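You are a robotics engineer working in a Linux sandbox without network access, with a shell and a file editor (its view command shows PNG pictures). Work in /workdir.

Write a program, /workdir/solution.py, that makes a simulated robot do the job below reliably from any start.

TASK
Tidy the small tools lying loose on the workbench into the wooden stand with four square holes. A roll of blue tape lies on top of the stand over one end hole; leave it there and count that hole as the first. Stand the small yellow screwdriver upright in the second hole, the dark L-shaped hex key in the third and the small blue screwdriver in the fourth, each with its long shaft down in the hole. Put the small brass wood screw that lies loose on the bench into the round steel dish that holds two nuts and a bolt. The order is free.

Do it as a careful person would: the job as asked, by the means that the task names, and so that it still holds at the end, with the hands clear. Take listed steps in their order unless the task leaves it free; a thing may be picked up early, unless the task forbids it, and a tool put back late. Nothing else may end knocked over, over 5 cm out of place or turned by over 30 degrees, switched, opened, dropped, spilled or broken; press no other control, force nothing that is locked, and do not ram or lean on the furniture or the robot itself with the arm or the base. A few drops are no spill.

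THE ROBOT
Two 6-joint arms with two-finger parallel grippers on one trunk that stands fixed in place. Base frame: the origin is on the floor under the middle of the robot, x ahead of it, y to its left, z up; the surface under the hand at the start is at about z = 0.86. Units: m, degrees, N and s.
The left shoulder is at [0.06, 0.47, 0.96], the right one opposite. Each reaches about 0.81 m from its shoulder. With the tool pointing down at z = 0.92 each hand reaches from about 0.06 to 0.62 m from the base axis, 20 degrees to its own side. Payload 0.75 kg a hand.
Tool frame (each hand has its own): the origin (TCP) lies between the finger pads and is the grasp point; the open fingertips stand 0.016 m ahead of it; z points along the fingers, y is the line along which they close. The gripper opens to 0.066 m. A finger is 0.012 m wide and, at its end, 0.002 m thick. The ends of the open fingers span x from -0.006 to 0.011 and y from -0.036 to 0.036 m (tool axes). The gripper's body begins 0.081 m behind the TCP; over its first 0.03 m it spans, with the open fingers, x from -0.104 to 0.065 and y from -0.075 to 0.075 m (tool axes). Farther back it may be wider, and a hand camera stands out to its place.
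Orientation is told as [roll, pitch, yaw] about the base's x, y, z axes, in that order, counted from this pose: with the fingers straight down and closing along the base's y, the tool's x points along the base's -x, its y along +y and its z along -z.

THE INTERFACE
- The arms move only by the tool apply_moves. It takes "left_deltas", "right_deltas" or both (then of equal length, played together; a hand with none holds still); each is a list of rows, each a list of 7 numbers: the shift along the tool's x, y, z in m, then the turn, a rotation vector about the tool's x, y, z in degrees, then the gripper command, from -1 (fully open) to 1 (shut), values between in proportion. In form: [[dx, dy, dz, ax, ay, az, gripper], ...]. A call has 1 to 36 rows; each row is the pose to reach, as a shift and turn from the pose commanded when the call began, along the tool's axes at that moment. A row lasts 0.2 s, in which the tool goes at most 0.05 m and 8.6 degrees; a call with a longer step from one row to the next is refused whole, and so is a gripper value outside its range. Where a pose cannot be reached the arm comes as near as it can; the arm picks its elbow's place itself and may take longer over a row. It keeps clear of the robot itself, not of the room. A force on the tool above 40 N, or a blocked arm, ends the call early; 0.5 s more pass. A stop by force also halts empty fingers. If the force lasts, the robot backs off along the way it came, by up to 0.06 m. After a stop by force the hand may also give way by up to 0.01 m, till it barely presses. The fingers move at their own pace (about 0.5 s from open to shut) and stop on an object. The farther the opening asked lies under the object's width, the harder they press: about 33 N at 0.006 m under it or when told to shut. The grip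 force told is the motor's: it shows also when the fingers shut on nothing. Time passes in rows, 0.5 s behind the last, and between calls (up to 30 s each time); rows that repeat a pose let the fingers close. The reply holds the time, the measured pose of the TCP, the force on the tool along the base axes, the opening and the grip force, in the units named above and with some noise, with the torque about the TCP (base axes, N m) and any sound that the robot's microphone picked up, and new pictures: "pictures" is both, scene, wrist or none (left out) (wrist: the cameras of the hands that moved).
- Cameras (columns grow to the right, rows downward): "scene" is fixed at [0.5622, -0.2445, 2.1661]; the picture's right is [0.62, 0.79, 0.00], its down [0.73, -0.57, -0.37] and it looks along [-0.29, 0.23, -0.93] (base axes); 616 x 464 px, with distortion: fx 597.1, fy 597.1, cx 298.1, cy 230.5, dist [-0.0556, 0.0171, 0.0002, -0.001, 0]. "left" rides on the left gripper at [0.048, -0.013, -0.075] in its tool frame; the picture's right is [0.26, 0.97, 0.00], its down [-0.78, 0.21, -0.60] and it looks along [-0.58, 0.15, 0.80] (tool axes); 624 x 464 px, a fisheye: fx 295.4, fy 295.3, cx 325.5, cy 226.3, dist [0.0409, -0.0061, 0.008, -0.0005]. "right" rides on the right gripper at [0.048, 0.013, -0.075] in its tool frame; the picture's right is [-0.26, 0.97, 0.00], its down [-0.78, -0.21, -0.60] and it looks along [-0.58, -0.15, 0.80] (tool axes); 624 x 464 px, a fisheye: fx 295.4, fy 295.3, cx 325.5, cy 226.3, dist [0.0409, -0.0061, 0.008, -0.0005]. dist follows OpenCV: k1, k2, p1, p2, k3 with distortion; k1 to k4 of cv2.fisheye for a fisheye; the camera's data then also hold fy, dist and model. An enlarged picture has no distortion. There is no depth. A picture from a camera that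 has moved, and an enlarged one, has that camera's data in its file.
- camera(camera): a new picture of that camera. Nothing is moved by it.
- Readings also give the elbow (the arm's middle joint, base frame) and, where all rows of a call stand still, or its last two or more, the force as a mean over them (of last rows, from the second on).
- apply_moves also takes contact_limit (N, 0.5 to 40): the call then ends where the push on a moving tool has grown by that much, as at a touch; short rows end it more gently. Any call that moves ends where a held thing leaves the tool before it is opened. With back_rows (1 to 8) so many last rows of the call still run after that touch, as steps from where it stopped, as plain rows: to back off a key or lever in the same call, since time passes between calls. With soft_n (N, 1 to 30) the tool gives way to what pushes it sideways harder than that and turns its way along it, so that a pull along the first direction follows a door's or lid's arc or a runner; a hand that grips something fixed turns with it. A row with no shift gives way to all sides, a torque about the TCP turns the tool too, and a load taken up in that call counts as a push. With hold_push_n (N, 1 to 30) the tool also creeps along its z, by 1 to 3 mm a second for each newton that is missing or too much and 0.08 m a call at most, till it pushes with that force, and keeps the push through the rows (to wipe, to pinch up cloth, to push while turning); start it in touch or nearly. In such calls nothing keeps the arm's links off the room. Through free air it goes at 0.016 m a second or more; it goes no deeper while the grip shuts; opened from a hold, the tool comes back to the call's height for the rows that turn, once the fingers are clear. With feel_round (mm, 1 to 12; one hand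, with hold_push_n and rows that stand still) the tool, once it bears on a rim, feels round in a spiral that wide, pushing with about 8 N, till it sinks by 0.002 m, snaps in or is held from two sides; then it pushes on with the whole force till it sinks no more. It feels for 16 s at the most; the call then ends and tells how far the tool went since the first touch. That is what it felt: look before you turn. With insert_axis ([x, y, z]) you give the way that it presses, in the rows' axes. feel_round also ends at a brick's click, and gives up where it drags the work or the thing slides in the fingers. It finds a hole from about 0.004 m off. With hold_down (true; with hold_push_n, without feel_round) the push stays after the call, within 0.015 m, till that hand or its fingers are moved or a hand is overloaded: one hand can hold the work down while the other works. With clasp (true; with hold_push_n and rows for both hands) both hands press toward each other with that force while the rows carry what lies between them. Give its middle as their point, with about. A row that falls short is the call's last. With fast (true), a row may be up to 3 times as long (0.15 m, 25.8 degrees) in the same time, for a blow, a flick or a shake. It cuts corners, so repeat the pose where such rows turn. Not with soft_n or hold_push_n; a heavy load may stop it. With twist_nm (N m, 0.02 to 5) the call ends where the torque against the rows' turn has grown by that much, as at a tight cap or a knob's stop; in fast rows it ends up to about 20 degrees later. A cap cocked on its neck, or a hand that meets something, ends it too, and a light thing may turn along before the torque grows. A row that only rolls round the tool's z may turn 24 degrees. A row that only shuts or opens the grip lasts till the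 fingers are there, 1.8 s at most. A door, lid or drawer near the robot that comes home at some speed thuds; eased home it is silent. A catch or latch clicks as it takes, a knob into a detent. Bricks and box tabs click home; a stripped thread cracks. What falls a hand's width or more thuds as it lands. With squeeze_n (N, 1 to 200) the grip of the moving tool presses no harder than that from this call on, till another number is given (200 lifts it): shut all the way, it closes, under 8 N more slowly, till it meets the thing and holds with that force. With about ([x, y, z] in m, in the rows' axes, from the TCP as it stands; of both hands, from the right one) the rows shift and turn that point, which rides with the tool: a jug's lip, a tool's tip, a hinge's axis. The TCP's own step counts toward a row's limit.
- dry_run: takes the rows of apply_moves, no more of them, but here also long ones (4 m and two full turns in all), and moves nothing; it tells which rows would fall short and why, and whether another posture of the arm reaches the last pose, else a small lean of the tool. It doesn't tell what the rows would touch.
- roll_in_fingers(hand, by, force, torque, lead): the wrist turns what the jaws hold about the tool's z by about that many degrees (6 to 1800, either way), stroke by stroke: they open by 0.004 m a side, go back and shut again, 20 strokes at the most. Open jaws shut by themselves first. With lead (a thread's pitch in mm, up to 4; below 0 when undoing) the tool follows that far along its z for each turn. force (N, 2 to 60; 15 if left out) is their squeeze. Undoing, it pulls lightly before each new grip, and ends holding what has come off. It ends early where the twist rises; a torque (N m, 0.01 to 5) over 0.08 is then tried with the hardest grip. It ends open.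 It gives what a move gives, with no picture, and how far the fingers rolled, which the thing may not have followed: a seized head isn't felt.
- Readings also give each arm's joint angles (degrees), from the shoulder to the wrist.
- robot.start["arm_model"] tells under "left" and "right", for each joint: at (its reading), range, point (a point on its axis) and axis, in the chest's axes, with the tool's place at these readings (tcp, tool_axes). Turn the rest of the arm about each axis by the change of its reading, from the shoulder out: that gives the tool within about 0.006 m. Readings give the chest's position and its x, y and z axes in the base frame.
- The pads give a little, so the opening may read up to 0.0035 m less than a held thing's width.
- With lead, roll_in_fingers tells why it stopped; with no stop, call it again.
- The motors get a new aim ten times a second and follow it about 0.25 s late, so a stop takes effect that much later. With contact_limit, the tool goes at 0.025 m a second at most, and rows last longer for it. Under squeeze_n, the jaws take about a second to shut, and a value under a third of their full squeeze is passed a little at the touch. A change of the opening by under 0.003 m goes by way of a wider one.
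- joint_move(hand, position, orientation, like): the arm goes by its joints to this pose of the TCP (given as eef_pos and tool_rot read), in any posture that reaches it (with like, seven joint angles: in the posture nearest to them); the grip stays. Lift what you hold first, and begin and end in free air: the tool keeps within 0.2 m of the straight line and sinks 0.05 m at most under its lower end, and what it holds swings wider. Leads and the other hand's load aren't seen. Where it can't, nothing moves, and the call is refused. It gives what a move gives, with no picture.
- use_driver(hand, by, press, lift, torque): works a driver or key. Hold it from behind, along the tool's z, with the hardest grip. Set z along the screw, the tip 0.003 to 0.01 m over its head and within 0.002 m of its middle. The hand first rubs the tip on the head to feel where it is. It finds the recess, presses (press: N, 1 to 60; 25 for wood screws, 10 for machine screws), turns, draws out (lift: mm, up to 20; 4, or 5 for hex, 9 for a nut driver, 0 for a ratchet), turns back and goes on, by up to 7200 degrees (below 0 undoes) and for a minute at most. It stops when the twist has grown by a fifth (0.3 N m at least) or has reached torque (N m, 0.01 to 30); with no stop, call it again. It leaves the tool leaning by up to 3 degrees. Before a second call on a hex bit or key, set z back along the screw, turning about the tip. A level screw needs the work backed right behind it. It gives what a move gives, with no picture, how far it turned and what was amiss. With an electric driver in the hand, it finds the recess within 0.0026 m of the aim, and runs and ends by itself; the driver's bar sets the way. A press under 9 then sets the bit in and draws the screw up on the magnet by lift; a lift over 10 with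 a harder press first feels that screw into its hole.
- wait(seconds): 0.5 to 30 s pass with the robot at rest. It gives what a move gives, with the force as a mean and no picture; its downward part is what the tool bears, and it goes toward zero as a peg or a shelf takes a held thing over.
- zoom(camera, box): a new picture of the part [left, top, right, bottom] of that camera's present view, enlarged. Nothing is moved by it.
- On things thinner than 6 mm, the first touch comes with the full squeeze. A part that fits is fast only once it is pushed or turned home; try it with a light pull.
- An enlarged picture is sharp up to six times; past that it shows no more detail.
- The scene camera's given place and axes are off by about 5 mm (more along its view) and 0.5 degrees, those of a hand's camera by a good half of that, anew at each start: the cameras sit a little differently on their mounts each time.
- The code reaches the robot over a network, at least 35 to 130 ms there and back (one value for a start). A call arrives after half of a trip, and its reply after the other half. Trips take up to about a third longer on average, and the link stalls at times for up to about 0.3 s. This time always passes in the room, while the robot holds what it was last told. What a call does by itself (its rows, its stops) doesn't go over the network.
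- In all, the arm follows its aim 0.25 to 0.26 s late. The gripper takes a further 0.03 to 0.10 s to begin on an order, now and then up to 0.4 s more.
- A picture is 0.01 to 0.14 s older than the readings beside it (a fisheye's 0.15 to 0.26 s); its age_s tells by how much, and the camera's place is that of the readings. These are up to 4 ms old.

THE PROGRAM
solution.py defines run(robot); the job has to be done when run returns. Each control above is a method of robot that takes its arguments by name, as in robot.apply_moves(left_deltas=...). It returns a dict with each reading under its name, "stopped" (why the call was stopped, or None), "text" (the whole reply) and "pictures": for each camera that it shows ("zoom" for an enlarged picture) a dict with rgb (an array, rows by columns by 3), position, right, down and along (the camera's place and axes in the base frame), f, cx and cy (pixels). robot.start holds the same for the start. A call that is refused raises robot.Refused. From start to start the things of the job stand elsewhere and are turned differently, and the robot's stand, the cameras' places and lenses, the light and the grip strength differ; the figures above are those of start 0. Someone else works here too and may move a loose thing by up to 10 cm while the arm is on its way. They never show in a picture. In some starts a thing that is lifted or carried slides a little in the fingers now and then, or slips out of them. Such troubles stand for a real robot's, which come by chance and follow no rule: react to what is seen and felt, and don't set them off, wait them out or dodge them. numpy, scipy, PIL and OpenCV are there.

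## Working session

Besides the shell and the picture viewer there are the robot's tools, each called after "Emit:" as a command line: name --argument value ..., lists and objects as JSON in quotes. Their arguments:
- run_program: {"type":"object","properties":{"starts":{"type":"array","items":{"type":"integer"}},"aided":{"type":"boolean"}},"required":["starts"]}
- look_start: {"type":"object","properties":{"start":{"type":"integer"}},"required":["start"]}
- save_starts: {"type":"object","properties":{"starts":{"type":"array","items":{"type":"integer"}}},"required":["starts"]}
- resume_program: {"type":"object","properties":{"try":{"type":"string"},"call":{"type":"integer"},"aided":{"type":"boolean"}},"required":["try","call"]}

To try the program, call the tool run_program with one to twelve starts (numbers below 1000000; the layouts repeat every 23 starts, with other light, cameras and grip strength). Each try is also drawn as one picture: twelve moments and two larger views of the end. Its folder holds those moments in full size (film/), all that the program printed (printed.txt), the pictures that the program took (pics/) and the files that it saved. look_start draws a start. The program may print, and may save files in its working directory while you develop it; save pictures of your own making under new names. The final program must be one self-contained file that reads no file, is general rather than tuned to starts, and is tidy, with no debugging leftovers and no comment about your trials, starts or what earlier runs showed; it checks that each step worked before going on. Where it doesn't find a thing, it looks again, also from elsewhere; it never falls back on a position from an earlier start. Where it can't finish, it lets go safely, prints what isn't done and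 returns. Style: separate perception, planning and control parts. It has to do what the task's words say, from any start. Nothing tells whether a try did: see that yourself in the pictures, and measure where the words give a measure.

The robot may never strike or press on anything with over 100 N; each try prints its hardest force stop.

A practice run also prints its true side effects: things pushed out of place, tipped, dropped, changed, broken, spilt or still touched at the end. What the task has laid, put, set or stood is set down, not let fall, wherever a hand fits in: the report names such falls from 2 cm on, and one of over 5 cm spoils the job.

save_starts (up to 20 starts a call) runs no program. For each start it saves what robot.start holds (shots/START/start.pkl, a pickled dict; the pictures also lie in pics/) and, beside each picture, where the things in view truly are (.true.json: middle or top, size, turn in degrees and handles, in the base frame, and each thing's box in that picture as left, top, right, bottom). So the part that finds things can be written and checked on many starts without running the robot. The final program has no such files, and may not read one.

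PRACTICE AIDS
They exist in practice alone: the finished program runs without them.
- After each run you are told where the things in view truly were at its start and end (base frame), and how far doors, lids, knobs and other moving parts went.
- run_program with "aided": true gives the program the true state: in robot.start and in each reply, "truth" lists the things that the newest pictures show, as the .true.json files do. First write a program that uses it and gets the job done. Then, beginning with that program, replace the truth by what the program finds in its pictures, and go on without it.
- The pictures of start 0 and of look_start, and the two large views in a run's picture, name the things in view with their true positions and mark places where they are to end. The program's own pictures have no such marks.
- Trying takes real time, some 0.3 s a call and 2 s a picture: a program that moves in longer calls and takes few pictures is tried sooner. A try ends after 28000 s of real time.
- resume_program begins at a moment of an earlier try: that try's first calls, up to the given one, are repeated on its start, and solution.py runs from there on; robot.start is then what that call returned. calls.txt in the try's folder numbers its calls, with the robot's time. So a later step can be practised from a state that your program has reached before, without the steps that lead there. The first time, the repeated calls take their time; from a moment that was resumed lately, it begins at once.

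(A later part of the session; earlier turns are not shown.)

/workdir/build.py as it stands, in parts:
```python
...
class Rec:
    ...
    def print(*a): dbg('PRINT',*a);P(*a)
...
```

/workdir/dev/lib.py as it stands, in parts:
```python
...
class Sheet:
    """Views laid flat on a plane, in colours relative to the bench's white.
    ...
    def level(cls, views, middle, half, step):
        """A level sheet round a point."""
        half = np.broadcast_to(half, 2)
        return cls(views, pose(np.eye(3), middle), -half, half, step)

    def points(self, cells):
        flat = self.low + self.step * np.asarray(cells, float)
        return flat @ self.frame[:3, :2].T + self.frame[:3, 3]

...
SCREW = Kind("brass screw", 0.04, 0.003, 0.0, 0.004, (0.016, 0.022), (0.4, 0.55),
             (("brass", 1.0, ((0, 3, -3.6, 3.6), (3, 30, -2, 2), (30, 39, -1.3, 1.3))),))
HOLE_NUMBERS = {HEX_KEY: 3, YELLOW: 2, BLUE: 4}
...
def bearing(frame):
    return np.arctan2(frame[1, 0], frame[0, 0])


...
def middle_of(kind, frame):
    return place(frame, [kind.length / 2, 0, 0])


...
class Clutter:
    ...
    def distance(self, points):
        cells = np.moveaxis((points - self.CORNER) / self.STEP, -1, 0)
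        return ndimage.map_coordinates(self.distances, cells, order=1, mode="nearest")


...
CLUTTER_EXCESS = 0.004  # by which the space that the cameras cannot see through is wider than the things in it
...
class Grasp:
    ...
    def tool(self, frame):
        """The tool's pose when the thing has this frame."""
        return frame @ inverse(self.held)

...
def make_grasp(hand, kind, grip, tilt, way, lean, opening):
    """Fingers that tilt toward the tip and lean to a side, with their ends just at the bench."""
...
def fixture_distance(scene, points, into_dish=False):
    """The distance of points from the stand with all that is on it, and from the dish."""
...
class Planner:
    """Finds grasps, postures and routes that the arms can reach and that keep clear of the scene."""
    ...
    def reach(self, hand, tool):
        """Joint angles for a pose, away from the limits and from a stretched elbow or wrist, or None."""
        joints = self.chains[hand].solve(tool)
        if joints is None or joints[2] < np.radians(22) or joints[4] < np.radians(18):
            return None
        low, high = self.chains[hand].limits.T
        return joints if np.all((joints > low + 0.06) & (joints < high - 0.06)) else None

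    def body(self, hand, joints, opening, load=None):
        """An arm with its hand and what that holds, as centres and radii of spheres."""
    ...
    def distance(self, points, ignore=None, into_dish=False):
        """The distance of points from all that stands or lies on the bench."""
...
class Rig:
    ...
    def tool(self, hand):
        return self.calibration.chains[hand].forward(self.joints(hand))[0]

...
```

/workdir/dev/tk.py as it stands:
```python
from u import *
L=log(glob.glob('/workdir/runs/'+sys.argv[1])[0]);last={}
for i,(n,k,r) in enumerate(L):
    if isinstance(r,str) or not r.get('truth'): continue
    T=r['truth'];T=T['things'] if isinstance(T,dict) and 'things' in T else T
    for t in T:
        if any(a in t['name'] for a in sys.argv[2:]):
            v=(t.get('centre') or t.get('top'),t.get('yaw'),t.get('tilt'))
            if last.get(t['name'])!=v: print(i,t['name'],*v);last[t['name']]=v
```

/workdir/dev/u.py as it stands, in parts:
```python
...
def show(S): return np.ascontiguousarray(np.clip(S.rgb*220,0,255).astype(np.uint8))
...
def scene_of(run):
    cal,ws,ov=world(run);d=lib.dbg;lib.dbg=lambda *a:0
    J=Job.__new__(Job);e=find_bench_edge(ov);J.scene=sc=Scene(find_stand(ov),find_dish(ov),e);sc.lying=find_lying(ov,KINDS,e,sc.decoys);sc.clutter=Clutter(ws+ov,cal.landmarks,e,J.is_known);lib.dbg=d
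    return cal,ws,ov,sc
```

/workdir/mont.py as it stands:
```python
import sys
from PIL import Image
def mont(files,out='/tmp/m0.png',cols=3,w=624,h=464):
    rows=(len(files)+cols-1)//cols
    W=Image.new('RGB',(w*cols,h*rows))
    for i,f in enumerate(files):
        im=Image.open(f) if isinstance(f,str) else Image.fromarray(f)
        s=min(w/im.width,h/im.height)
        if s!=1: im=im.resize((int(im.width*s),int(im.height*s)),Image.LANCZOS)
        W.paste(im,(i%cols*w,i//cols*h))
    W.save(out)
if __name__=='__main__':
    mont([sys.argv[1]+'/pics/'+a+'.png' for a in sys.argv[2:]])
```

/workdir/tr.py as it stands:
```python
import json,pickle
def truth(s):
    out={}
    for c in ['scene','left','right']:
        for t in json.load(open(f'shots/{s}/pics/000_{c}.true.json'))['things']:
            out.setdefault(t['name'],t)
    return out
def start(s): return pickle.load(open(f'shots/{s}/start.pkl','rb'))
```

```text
truly, at the start (base frame, m): blue screwdriver middle [0.408, -0.279, 0.868], turned 100.0 degrees; fourth hole of the tool stand top [0.4, -0.126, 0.872], turned -90.0 degrees; stout hex key middle [0.294, -0.049, 0.863], turned 47.0 degrees; third hole of the tool stand top [0.4, -0.059, 0.872], turned -90.0 degrees; yellow screwdriver middle [0.283, 0.264, 0.87], turned -25.0 degrees; second hole of the tool stand top [0.4, 0.008, 0.872], turned -90.0 degrees; brass wood screw middle [0.312, 0.146, 0.863], turned 55.0 degrees; steel parts dish middle [0.295, 0.456, 0.881], turned -99.0 degrees; insulating tape middle [0.4, 0.075, 0.959], turned -90.0 degrees; tool stand middle [0.4, -0.02, 0.905], turned -90.0 degrees; right screw middle [0.505, -0.035, 0.909], turned to 0.0 degrees (shut -1080.0, open 0.0); nail middle [0.505, -0.18, 0.946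], slid to 0.0 (shut 0.0, open 0.029); left screw middle [0.505, 0.045, 0.917], turned to -1080.0 degrees (shut -1080.0, open 0.0); beech block with a brass plate middle [0.505, 0.005, 0.883], turned -90.0 degrees; pine block middle [0.505, -0.235, 0.895], turned -90.0 degrees; oilstone middle [0.502, 0.28, 0.876], turned -90.0 degrees
truly, at the end (base frame, m): blue screwdriver middle [0.395, -0.131, 0.949], turned 34.0 degrees; fourth hole of the tool stand top [0.4, -0.126, 0.872], turned -90.0 degrees; stout hex key middle [0.398, -0.048, 0.918], turned 56.0 degrees; third hole of the tool stand top [0.4, -0.059, 0.872], turned -90.0 degrees; yellow screwdriver middle [0.404, 0.004, 0.944], turned 131.0 degrees; second hole of the tool stand top [0.4, 0.008, 0.872], turned -90.0 degrees; brass wood screw middle [0.295, 0.486, 0.877], turned -81.0 degrees; steel parts dish middle [0.295, 0.456, 0.881], turned -99.0 degrees; vice jaw middle [0.202, -0.78, 0.93], slid to 0.0 (shut 0.0, open 0.08); big screwdriver middle [0.205, 0.642, 0.896], turned -172.0 degrees; oak chisel middle [0.238, 0.716, 0.901], turned 21.0 degrees; orange pliers middle [0.262, 0.744, 0.899], turned -155.0 degrees; orange pliers handle middle [0.244, 0.744, 0.898], turned to 0.0 degrees (shut 0.0, open 28.0); rusty bolster middle [0.262, 0.776, 0.906], turned 179.0 degrees; long chisel middle [0.248, 0.642, 0.887], turned 180.0 degrees; tool tub middle [0.234, 0.75, 0.902], turned -90.0 degrees
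truly, parts that move: right screw turns from -1080 (shut) to 0 (open) degrees: 0 at the start, 0 to 0 on the way, 0 at the end; nail slides from 0 (shut) to 29 (open) mm: 0 at the start, 0 to 0 on the way, 0 at the end; left screw turns from -1080 (shut) to 0 (open) degrees: -1080 at the start, -1080 to -1080 on the way, -1080 at the end; left screw thread slides from -8 (shut) to 0 (open) mm: -7.5 at the start, -7.5 to -7.5 on the way, -7.5 at the end; vice jaw slides from 0 (shut) to 80 (open) mm: 0 at the start, 0 to 0 on the way, 0 at the end; orange pliers handle turns from 0 (shut) to 28 (open) degrees: 0 at the start, 0 to 0 on the way, 0 at the end; vice screw bar turns from 0 (shut) to 200 (open) degrees: 0 at the start, 0 to 0 on the way, 0 at the end
Everything is put away.

start 108: the program ran to its end; ended at 611 s after 367 calls; force stops 0; side effects: none; picture: runs/016_start108/film.png
truly, at the start (base frame, m): blue screwdriver middle [0.387, -0.246, 0.868], turned 121.0 degrees; fourth hole of the tool stand top [0.4, -0.126, 0.872], turned -90.0 degrees; stout hex key middle [0.3, -0.112, 0.863], turned 41.0 degrees; third hole of the tool stand top [0.4, -0.059, 0.872], turned -90.0 degrees; yellow screwdriver middle [0.244, 0.024, 0.87], turned 34.0 degrees; second hole of the tool stand top [0.4, 0.008, 0.872], turned -90.0 degrees; brass wood screw middle [0.303, 0.161, 0.863], turned 34.0 degrees; steel parts dish middle [0.338, 0.311, 0.881], turned 100.0 degrees; insulating tape middle [0.4, 0.075, 0.959], turned -90.0 degrees; nail middle [0.505, -0.18, 0.946], slid to 0.0 (shut 0.0, open 0.029); tool stand middle [0.4, -0.02, 0.905], turned -90.0 degrees; pine block middle [0.505, -0.235, 0.895], turned -90.0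 degrees; bolt middle [0.316, 0.307, 0.883], turned 100.0 degrees; right screw middle [0.505, -0.035, 0.909], turned to 0.0 degrees (shut -1080.0, open 0.0); nut middle [0.358, 0.302, 0.878], turned 105.0 degrees; left screw middle [0.505, 0.045, 0.917], turned to -1080.0 degrees (shut -1080.0, open 0.0)
truly, at the end (base frame, m): blue screwdriver middle [0.394, -0.132, 0.949], turned 44.0 degrees; fourth hole of the tool stand top [0.4, -0.126, 0.872], turned -90.0 degrees; stout hex key middle [0.411, -0.059, 0.918], turned -69.0 degrees; third hole of the tool stand top [0.4, -0.059, 0.872], turned -90.0 degrees; yellow screwdriver middle [0.396, 0.008, 0.944], turned 1.0 degrees; brass wood screw middle [0.333, 0.338, 0.877], turned 40.0 degrees; steel parts dish middle [0.338, 0.311, 0.881], turned 100.0 degrees; vice jaw middle [0.203, -0.78, 0.93], slid to 0.0 (shut 0.0, open 0.08); big screwdriver middle [0.205, 0.642, 0.896], turned -172.0 degrees; oak chisel middle [0.238, 0.716, 0.901], turned 21.0 degrees; orange pliers middle [0.261, 0.744, 0.899], turned -155.0 degrees; orange pliers handle middle [0.244, 0.744, 0.898], turned to 0.0 degrees (shut 0.0, open 28.0); maroon screwdriver middle [0.226, 0.662, 0.889], turned -172.0 degrees; rusty bolster middle [0.262, 0.776, 0.906], turned 179.0 degrees; long chisel middle [0.248, 0.642, 0.887], turned 180.0 degrees; tool tub middle [0.234, 0.75, 0.902], turned -90.0 degrees
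truly, parts that move: nail slides from 0 (shut) to 29 (open) mm: 0 at the start, 0 to 0 on the way, 0 at the end; right screw turns from -1080 (shut) to 0 (open) degrees: 0 at the start, 0 to 0 on the way, 0 at the end; left screw turns from -1080 (shut) to 0 (open) degrees: -1080 at the start, -1080 to -1080 on the way, -1080 at the end; vice jaw slides from 0 (shut) to 80 (open) mm: 0 at the start, 0 to 0 on the way, 0 at the end; orange pliers handle turns from 0 (shut) to 28 (open) degrees: 0 at the start, 0 to 0 on the way, 0 at the end; left screw thread slides from -8 (shut) to 0 (open) mm: -7.5 at the start, -7.5 to -7.5 on the way, -7.5 at the end; vice screw bar turns from 0 (shut) to 200 (open) degrees: 0 at the start, 0 to 0 on the way, 0 at the end
Mishap: the hex key is not where it was seen.
Everything is put away.

start 109: the program ran to its end; ended at 646 s after 389 calls; force stops 0; side effects: none; picture: runs/016_start109/film.png
truly, at the start (base frame, m): blue screwdriver middle [0.431, -0.38, 0.868], turned -61.0 degrees; fourth hole of the tool stand top [0.5, -0.076, 0.872], turned -90.0 degrees; stout hex key middle [0.383, 0.108, 0.863], turned 3.0 degrees; third hole of the tool stand top [0.5, -0.009, 0.872], turned -90.0 degrees; yellow screwdriver middle [0.437, 0.266, 0.87], turned 7.0 degrees; brass wood screw middle [0.498, 0.357, 0.863], turned 171.0 degrees; steel parts dish middle [0.364, 0.419, 0.881], turned 150.0 degrees; insulating tape middle [0.5, 0.125, 0.959], turned -90.0 degrees; tool stand middle [0.5, 0.03, 0.905], turned -90.0 degrees; bolt middle [0.353, 0.4, 0.883], turned 150.0 degrees; nut middle [0.383, 0.429, 0.878], turned 155.0 degrees; nut middle [0.358, 0.441, 0.878], turned 160.0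 degrees; left screw middle [0.605, 0.095, 0.917], turned to -1080.0 degrees (shut -1080.0, open 0.0); right screw middle [0.605, 0.015, 0.909], turned to 0.0 degrees (shut -1080.0, open 0.0); beech block with a brass plate middle [0.605, 0.055, 0.883], turned -90.0 degrees; pine block middle [0.605, -0.185, 0.895], turned -90.0 degrees
truly, at the end (base frame, m): blue screwdriver middle [0.494, -0.082, 0.949], turned 70.0 degrees; stout hex key middle [0.501, 0.005, 0.918], turned 169.0 degrees; third hole of the tool stand top [0.5, -0.009, 0.872], turned -90.0 degrees; yellow screwdriver middle [0.504, 0.058, 0.944], turned 180.0 degrees; brass wood screw middle [0.343, 0.428, 0.877], turned -40.0 degrees; steel parts dish middle [0.364, 0.419, 0.881], turned 150.0 degrees; vice jaw middle [0.303, -0.73, 0.93], slid to 0.0 (shut 0.0, open 0.08); vice screw bar middle [0.228, -0.73, 0.906], turned to 0.0 degrees (shut 0.0, open 200.0); big screwdriver middle [0.305, 0.692, 0.896], turned -172.0 degrees; split chisel handle middle [0.265, 0.721, 0.884], turned 6.0 degrees; ash tool handle middle [0.213, 0.782, 0.896], turned -78.0 degrees; oak chisel middle [0.338, 0.766, 0.901], turned 21.0 degrees; long chisel middle [0.348, 0.692, 0.887], turned 180.0 degrees; stubby screwdriver middle [0.241, 0.818, 0.886], turned 97.0 degrees; wide chisel middle [0.335, 0.746, 0.882], turned 178.0 degrees; orange pliers middle [0.361, 0.794, 0.899], turned -155.0 degrees
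truly, parts that move: left screw turns from -1080 (shut) to 0 (open) degrees: -1080 at the start, -1080 to -1080 on the way, -1080 at the end; right screw turns from -1080 (shut) to 0 (open) degrees: 0 at the start, 0 to 0 on the way, 0 at the end; nail slides from 0 (shut) to 29 (open) mm: 0 at the start, 0 to 0 on the way, 0 at the end; left screw thread slides from -8 (shut) to 0 (open) mm: -7.5 at the start, -7.5 to -7.5 on the way, -7.5 at the end; vice jaw slides from 0 (shut) to 80 (open) mm: 0 at the start, 0 to 0 on the way, 0 at the end; vice screw bar turns from 0 (shut) to 200 (open) degrees: 0 at the start, 0 to 0 on the way, 0 at the end
Mishap: a move was stopped: stopped in row 11 (left hand): the held thing left the tool; the commanded pose is now the measured one.
Mishap: the hex key is not where it was seen.
Mishap: the hex key slipped out of the fingers.
Everything is put away.

start 110: the program ran to its end; ended at 421 s after 248 calls; force stops 0; side effects: none; picture: runs/016_start110/film.png
truly, at the start (base frame, m): blue screwdriver middle [0.356, -0.322, 0.868], turned 121.0 degrees; stout hex key middle [0.323, -0.038, 0.863], turned -113.0 degrees; third hole of the tool stand top [0.45, -0.009, 0.872], turned -90.0 degrees; yellow screwdriver middle [0.31, 0.083, 0.87], turned 4.0 degrees; second hole of the tool stand top [0.45, 0.058, 0.872], turned -90.0 degrees; brass wood screw middle [0.404, 0.28, 0.863], turned 15.0 degrees; steel parts dish middle [0.313, 0.401, 0.881], turned 91.0 degrees; insulating tape middle [0.45, 0.125, 0.959], turned -90.0 degrees; tool stand middle [0.45, 0.03, 0.905], turned -90.0 degrees; nut middle [0.331, 0.389, 0.878], turned 96.0 degrees; bolt middle [0.291, 0.401, 0.883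], turned 91.0 degrees; nut middle [0.329, 0.417, 0.878], turned 101.0 degrees; nail middle [0.555, -0.13, 0.946], slid to 0.0 (shut 0.0, open 0.029); left screw middle [0.555, 0.095, 0.917], turned to -1080.0 degrees (shut -1080.0, open 0.0); right screw middle [0.555, 0.015, 0.909], turned to 0.0 degrees (shut -1080.0, open 0.0); pine block middle [0.555, -0.185, 0.895], turned -90.0 degrees
truly, at the end (base frame, m): blue screwdriver middle [0.445, -0.071, 0.949], turned -46.0 degrees; stout hex key middle [0.457, 0.002, 0.919], turned -30.0 degrees; third hole of the tool stand top [0.45, -0.009, 0.872], turned -90.0 degrees; yellow screwdriver middle [0.454, 0.057, 0.944], turned -179.0 degrees; second hole of the tool stand top [0.45, 0.058, 0.872], turned -90.0 degrees; brass wood screw middle [0.314, 0.369, 0.877], turned 100.0 degrees; steel parts dish middle [0.313, 0.401, 0.881], turned 91.0 degrees; vice jaw middle [0.252, -0.73, 0.93], slid to 0.0 (shut 0.0, open 0.08); big screwdriver middle [0.255, 0.692, 0.896], turned -172.0 degrees; vice screw bar middle [0.178, -0.73, 0.906], turned to 0.0 degrees (shut 0.0, open 200.0); oak chisel middle [0.288, 0.766, 0.901], turned 21.0 degrees; split chisel handle middle [0.215, 0.721, 0.884], turned 6.0 degrees; maroon screwdriver middle [0.276, 0.712, 0.889], turned -172.0 degrees; long chisel middle [0.298, 0.692, 0.887], turned 180.0 degrees; ash tool handle middle [0.163, 0.782, 0.896], turned -78.0 degrees; wide chisel middle [0.285, 0.746, 0.882], turned 178.0 degrees
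truly, parts that move: nail slides from 0 (shut) to 29 (open) mm: 0 at the start, 0 to 0 on the way, 0 at the end; left screw turns from -1080 (shut) to 0 (open) degrees: -1080 at the start, -1080 to -1080 on the way, -1080 at the end; right screw turns from -1080 (shut) to 0 (open) degrees: 0 at the start, 0 to 0 on the way, 0 at the end; vice jaw slides from 0 (shut) to 80 (open) mm: 0 at the start, 0 to 0 on the way, 0 at the end; vice screw bar turns from 0 (shut) to 200 (open) degrees: 0 at the start, 0 to 0 on the way, 0 at the end; left screw thread slides from -8 (shut) to 0 (open) mm: -7.5 at the start, -7.5 to -7.5 on the way, -7.5 at the end
Everything is put away.

start 111: the program ran to its end; ended at 427 s after 240 calls; force stops 0; side effects: none; picture: runs/016_start111/film.png
truly, at the start (base frame, m): blue screwdriver middle [0.334, -0.146, 0.868], turned 32.0 degrees; fourth hole of the tool stand top [0.4, -0.026, 0.872], turned -90.0 degrees; stout hex key middle [0.321, 0.187, 0.863], turned 100.0 degrees; third hole of the tool stand top [0.4, 0.041, 0.872], turned -90.0 degrees; yellow screwdriver middle [0.283, 0.351, 0.87], turned -4.0 degrees; brass wood screw middle [0.398, 0.27, 0.863], turned 66.0 degrees; steel parts dish middle [0.284, 0.513, 0.881], turned -179.0 degrees; insulating tape middle [0.4, 0.175, 0.959], turned -90.0 degrees; oilstone middle [0.502, 0.38, 0.876], turned -90.0 degrees; bolt middle [0.284, 0.491, 0.883], turned -179.0 degrees; nut middle [0.296, 0.531, 0.878], turned -174.0 degrees; nut middle [0.268, 0.529, 0.878], turned -169.0 degrees; paring chisel middle [0.585, 0.36, 0.87], turned 84.0 degrees; left screw middle [0.505, 0.145, 0.917], turned to -1080.0 degrees (shut -1080.0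, open 0.0); vice jaw middle [0.203, -0.68, 0.93], slid to 0.0 (shut 0.0, open 0.08); wedge carton middle [0.571, 0.593, 0.918], turned -111.0 degrees
truly, at the end (base frame, m): blue screwdriver middle [0.406, -0.02, 0.949], turned -140.0 degrees; fourth hole of the tool stand top [0.4, -0.026, 0.872], turned -90.0 degrees; stout hex key middle [0.411, 0.04, 0.918], turned -65.0 degrees; third hole of the tool stand top [0.4, 0.041, 0.872], turned -90.0 degrees; yellow screwdriver middle [0.396, 0.107, 0.944], turned 1.0 degrees; brass wood screw middle [0.255, 0.506, 0.877], turned -1.0 degrees; steel parts dish middle [0.284, 0.513, 0.881], turned -179.0 degrees; vice jaw middle [0.203, -0.68, 0.93], slid to 0.0 (shut 0.0, open 0.08); big screwdriver middle [0.205, 0.742, 0.896], turned -172.0 degrees; vice screw bar middle [0.128, -0.68, 0.906], turned to 0.0 degrees (shut 0.0, open 200.0); long chisel middle [0.248, 0.742, 0.887], turned 180.0 degrees; oak chisel middle [0.238, 0.816, 0.901], turned 21.0 degrees; split chisel handle middle [0.165, 0.771, 0.884], turned 6.0 degrees; clear screwdriver middle [0.318, 0.772, 0.893], turned 172.0 degrees; wide chisel middle [0.235, 0.796, 0.882], turned 178.0 degrees; orange pliers middle [0.261, 0.844, 0.899], turned -155.0 degrees
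truly, parts that move: left screw turns from -1080 (shut) to 0 (open) degrees: -1080 at the start, -1080 to -1080 on the way, -1080 at the end; vice jaw slides from 0 (shut) to 80 (open) mm: 0 at the start, 0 to 0 on the way, 0 at the end; nail slides from 0 (shut) to 29 (open) mm: 0 at the start, 0 to 0 on the way, 0 at the end; right screw turns from -1080 (shut) to 0 (open) degrees: 0 at the start, 0 to 0 on the way, 0 at the end; left screw thread slides from -8 (shut) to 0 (open) mm: -7.5 at the start, -7.5 to -7.5 on the way, -7.5 at the end; vice screw bar turns from 0 (shut) to 200 (open) degrees: 0 at the start, 0 to 0 on the way, 0 at the end; orange pliers handle turns from 0 (shut) to 28 (open) degrees: 0 at the start, 0 to 0 on the way, 0 at the end
Everything is put away.
```

View /tmp/m0.png

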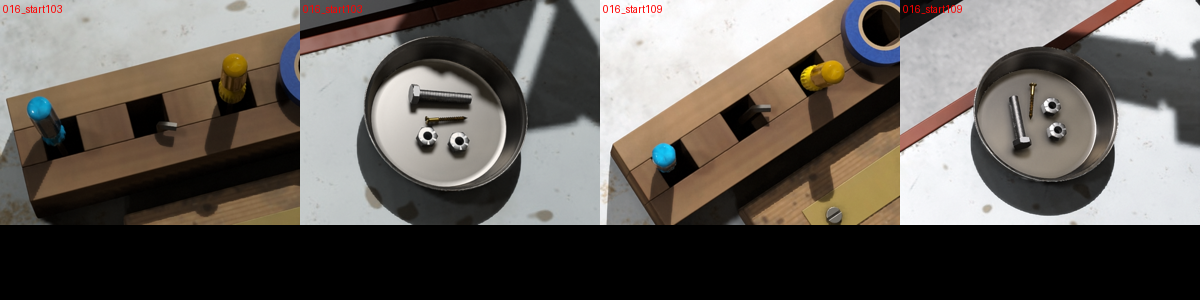

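Emit:
run_program --starts '[101,109]' --aided true

```text
start 101: the program ran to its end; ended at 424 s after 362 calls; force stops 0; side effects: none; picture: runs/017_start101/film.png
truly, at the start (base frame, m): blue screwdriver middle [0.399, -0.31, 0.868], turned 7.0 degrees; stout hex key middle [0.354, 0.027, 0.863], turned 116.0 degrees; yellow screwdriver middle [0.307, 0.224, 0.87], turned -126.0 degrees; brass wood screw middle [0.553, 0.191, 0.863], turned -177.0 degrees; steel parts dish middle [0.332, 0.441, 0.881], turned -50.0 degrees; insulating tape middle [0.45, 0.125, 0.959], turned -90.0 degrees; tool stand middle [0.45, 0.03, 0.905], turned -90.0 degrees; nut middle [0.33, 0.418, 0.878], turned -40.0 degrees; nut middle [0.311, 0.439, 0.878], turned -45.0 degrees; bolt middle [0.349, 0.455, 0.883], turned -50.0 degrees; left screw middle [0.555, 0.095, 0.917], turned to -1080.0 degrees (shut -1080.0, open 0.0); nail middle [0.555, -0.13, 0.946], slid to 0.0 (shut 0.0, open 0.029); oilstone middle [0.552, 0.33, 0.876], turned -90.0 degrees; right screw middle [0.555, 0.015, 0.909], turned to 0.0 degrees (shut -1080.0, open 0.0); beech block with a brass plate middle [0.555, 0.055, 0.883], turned -90.0 degrees; pine block middle [0.555, -0.185, 0.895], turned -90.0 degrees
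truly, at the end (base frame, m): blue screwdriver middle [0.456, -0.071, 0.949], turned -144.0 degrees; stout hex key middle [0.458, 0.003, 0.919], turned -20.0 degrees; yellow screwdriver middle [0.454, 0.057, 0.943], turned 178.0 degrees; steel parts dish middle [0.332, 0.441, 0.881], turned -50.0 degrees; vice jaw middle [0.252, -0.73, 0.93], slid to 0.0 (shut 0.0, open 0.08); vice screw bar middle [0.178, -0.73, 0.906], turned to 0.0 degrees (shut 0.0, open 200.0); big screwdriver middle [0.255, 0.692, 0.896], turned -172.0 degrees; split chisel handle middle [0.215, 0.721, 0.884], turned 6.0 degrees; oak chisel middle [0.288, 0.766, 0.901], turned 21.0 degrees; maroon screwdriver middle [0.276, 0.712, 0.889], turned -172.0 degrees; ash tool handle middle [0.163, 0.782, 0.896], turned -78.0 degrees; long chisel middle [0.298, 0.692, 0.887], turned 180.0 degrees; wide chisel middle [0.285, 0.746, 0.882], turned 178.0 degrees; orange pliers middle [0.312, 0.794, 0.899], turned -155.0 degrees; orange pliers handle middle [0.294, 0.794, 0.898], turned to 0.0 degrees (shut 0.0, open 28.0); tool tub middle [0.284, 0.8, 0.902], turned -90.0 degrees
truly, parts that move: left screw turns from -1080 (shut) to 0 (open) degrees: -1080 at the start, -1080 to -1080 on the way, -1080 at the end; nail slides from 0 (shut) to 29 (open) mm: 0 at the start, 0 to 0 on the way, 0 at the end; right screw turns from -1080 (shut) to 0 (open) degrees: 0 at the start, 0 to 0 on the way, 0 at the end; left screw thread slides from -8 (shut) to 0 (open) mm: -7.5 at the start, -7.5 to -7.5 on the way, -7.5 at the end; vice jaw slides from 0 (shut) to 80 (open) mm: 0 at the start, 0 to 0 on the way, 0 at the end; vice screw bar turns from 0 (shut) to 200 (open) degrees: 0 at the start, 0 to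 0 on the way, 0 at the end; orange pliers handle turns from 0 (shut) to 28 (open) degrees: 0 at the start, 0 to 0 on the way, 0 at the end
Mishap: no hand can get at the brass screw.
Mishap: no hand can get at the brass screw.
Mishap: no hand can get at the brass screw.
Mishap: no hand can get at the brass screw.
Mishap: no hand can get at the brass screw.
Mishap: no hand can get at the brass screw.
Mishap: no hand can get at the brass screw.
Mishap: no hand can get at the brass screw.
Mishap: no hand can get at the brass screw.
Mishap: no hand can get at the brass screw.
Mishap: no hand can get at the brass screw.
Mishap: no hand can get at the brass screw.
Not put away: brass screw.

start 109: the program ran to its end; ended at 557 s after 337 calls; force stops 0; side effects: none; picture: runs/017_start109/film.png
truly, at the start (base frame, m): blue screwdriver middle [0.431, -0.38, 0.868], turned -61.0 degrees; fourth hole of the tool stand top [0.5, -0.076, 0.872], turned -90.0 degrees; stout hex key middle [0.383, 0.108, 0.863], turned 3.0 degrees; third hole of the tool stand top [0.5, -0.009, 0.872], turned -90.0 degrees; yellow screwdriver middle [0.437, 0.266, 0.87], turned 7.0 degrees; brass wood screw middle [0.498, 0.357, 0.863], turned 171.0 degrees; steel parts dish middle [0.364, 0.419, 0.881], turned 150.0 degrees; insulating tape middle [0.5, 0.125, 0.959], turned -90.0 degrees; tool stand middle [0.5, 0.03, 0.905], turned -90.0 degrees; bolt middle [0.353, 0.4, 0.883], turned 150.0 degrees; nut middle [0.383, 0.429, 0.878], turned 155.0 degrees; nut middle [0.358, 0.441, 0.878], turned 160.0 degrees; left screw middle [0.605, 0.095, 0.917], turned to -1080.0 degrees (shut -1080.0, open 0.0); right screw middle [0.605, 0.015, 0.909], turned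 to 0.0 degrees (shut -1080.0, open 0.0); beech block with a brass plate middle [0.605, 0.055, 0.883], turned -90.0 degrees; pine block middle [0.605, -0.185, 0.895], turned -90.0 degrees
truly, at the end (base frame, m): blue screwdriver middle [0.506, -0.082, 0.949], turned 142.0 degrees; stout hex key middle [0.507, 0.002, 0.919], turned -20.0 degrees; third hole of the tool stand top [0.5, -0.009, 0.872], turned -90.0 degrees; yellow screwdriver middle [0.504, 0.058, 0.944], turned -176.0 degrees; brass wood screw middle [0.343, 0.429, 0.877], turned -40.0 degrees; steel parts dish middle [0.364, 0.419, 0.881], turned 150.0 degrees; vice jaw middle [0.303, -0.73, 0.93], slid to 0.0 (shut 0.0, open 0.08); vice screw bar middle [0.228, -0.73, 0.906], turned to 0.0 degrees (shut 0.0, open 200.0); big screwdriver middle [0.305, 0.692, 0.896], turned -172.0 degrees; ash tool handle middle [0.213, 0.782, 0.896], turned -78.0 degrees; split chisel handle middle [0.265, 0.721, 0.884], turned 6.0 degrees; oak chisel middle [0.338, 0.766, 0.901], turned 21.0 degrees; stubby screwdriver middle [0.241, 0.818, 0.886], turned 97.0 degrees; long chisel middle [0.348, 0.692, 0.887], turned 180.0 degrees; wide chisel middle [0.335, 0.746, 0.882], turned 178.0 degrees; dark chisel middle [0.183, 0.813, 0.871], turned -86.0 degrees
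truly, parts that move: left screw turns from -1080 (shut) to 0 (open) degrees: -1080 at the start, -1080 to -1080 on the way, -1080 at the end; right screw turns from -1080 (shut) to 0 (open) degrees: 0 at the start, 0 to 0 on the way, 0 at the end; nail slides from 0 (shut) to 29 (open) mm: 0 at the start, 0 to 0 on the way, 0 at the end; left screw thread slides from -8 (shut) to 0 (open) mm: -7.5 at the start, -7.5 to -7.5 on the way, -7.5 at the end; vice jaw slides from 0 (shut) to 80 (open) mm: 0 at the start, 0 to 0 on the way, 0 at the end; vice screw bar turns from 0 (shut) to 200 (open) degrees: 0 at the start, 0 to 0 on the way, 0 at the end
Mishap: a move was stopped: stopped in row 11 (left hand): the held thing left the tool; the commanded pose is now the measured one.
Everything is put away.
```

```bash
cd /workdir && cat > dev/w1.py <<'EOF'
from u import *
ims=[]
for a in sys.argv[1:]:
    cal,ws,ov,sc=scene_of(a);f=sc.lying[SCREW];sc.lying={SCREW:f};sc.stowed=set(HOLE_NUMBERS);pl=Planner(cal,sc)
    print(a,middle_of(SCREW,f),np.degrees(bearing(f)),np.degrees(cal.values[:6]))
    out=[]
    for grip,tilt,way in itertools.product((.016,.022),(0,10,-10,20,-20),(1,-1)):
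        g=make_grasp('left',SCREW,grip,tilt,way,0,.014);t=g.tool(f);j=pl.reach('left',t)
        if j is None: continue
        c,r=pl.body('left',j,.014);d=sc.clutter.distance(c)+CLUTTER_EXCESS-r;e=fixture_distance(sc,c)-r
        out.append((min(d.min(),e.min()),grip,tilt,way,round(d.min()*1000,1),c[d.argmin()],round(e.min()*1000,1)))
    for o in sorted(out,key=lambda o:-o[0])[:2]: print('  ',*o[1:])
    S=Sheet.level(ov,middle_of(SCREW,f),.13,.0005);im=show(S);ims.append(im)
    rows,cols=S.seen.shape;P=S.points(np.dstack(np.meshgrid(np.arange(cols),np.arange(rows))))
    H=sum((sc.clutter.distance(P+[0,0,h])<0)*1. for h in np.arange(.001,.13,.005))*.005
    hm=cv2.applyColorMap(np.uint8(H/.13*255),cv2.COLORMAP_JET)[...,::-1];o=np.where(H[...,None]>0,.35*im+.65*hm,im).astype(np.uint8)
    ims.append(o)
mont(ims,cols=min(4,len(ims)),w=380,h=380)
EOF
python dev/w1.py 017_start101 012_start78; python dev/tk.py 017_start109 hex | head -7; grep -E "down|gripped|STOP" runs/017_start109/dbg.txt | head -7 | cut -c1-120
```

```text
017_start101 [0.56  0.185 0.863] -178.00000000000003 [-0.049 -0.177 -0.168  1.675 -2.389  3.217]
   0.016 0 -1 2.3 [0.54  0.149 0.924] 6.5
   0.016 0 1 1.5 [0.531 0.148 0.924] 6.1
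012_start78 [0.558 0.188 0.863] -176.50000000000003 [-0.115 -0.207 -0.013  1.681 -2.435  3.552]
   0.016 0 -1 6.3 [0.538 0.151 0.924] 6.0
   0.022 0 1 5.9 [0.524 0.15  0.924] 4.0
0 stout hex key [0.383, 0.108, 0.863] 3.0 0
63 stout hex key [0.383, 0.11, 0.863] 3.0 0
64 stout hex key [0.383, 0.11, 0.916] 3.0 1
65 stout hex key [0.374, 0.118, 0.921] 90.0 1
66 stout hex key [0.373, 0.117, 0.904] 90.0 0
67 stout hex key [0.372, 0.117, 0.877] 90.0 0
68 stout hex key [0.374, 0.116, 0.871] 90.0 0
[62] down [0.571 0.447 0.414] [-6.6, 6.7, 4.3]
[63] gripped 0.0048 [0.104 0.469 0.525]
[100] down [ 0.787 -0.567  0.236] [-0.3, 0.3, 6.2]
[101] gripped 0.0048 [1.985 0.3   0.144]
[102] STOP ['stopped in row 11 (left hand): the held thing left the tool; the commanded pose is now the measured one']
[133] down [-0.163 -0.304  0.111] [-1.4, 2.3, 8.3]
[134] gripped 0.0048 [-0.084 -0.731  0.213]
```

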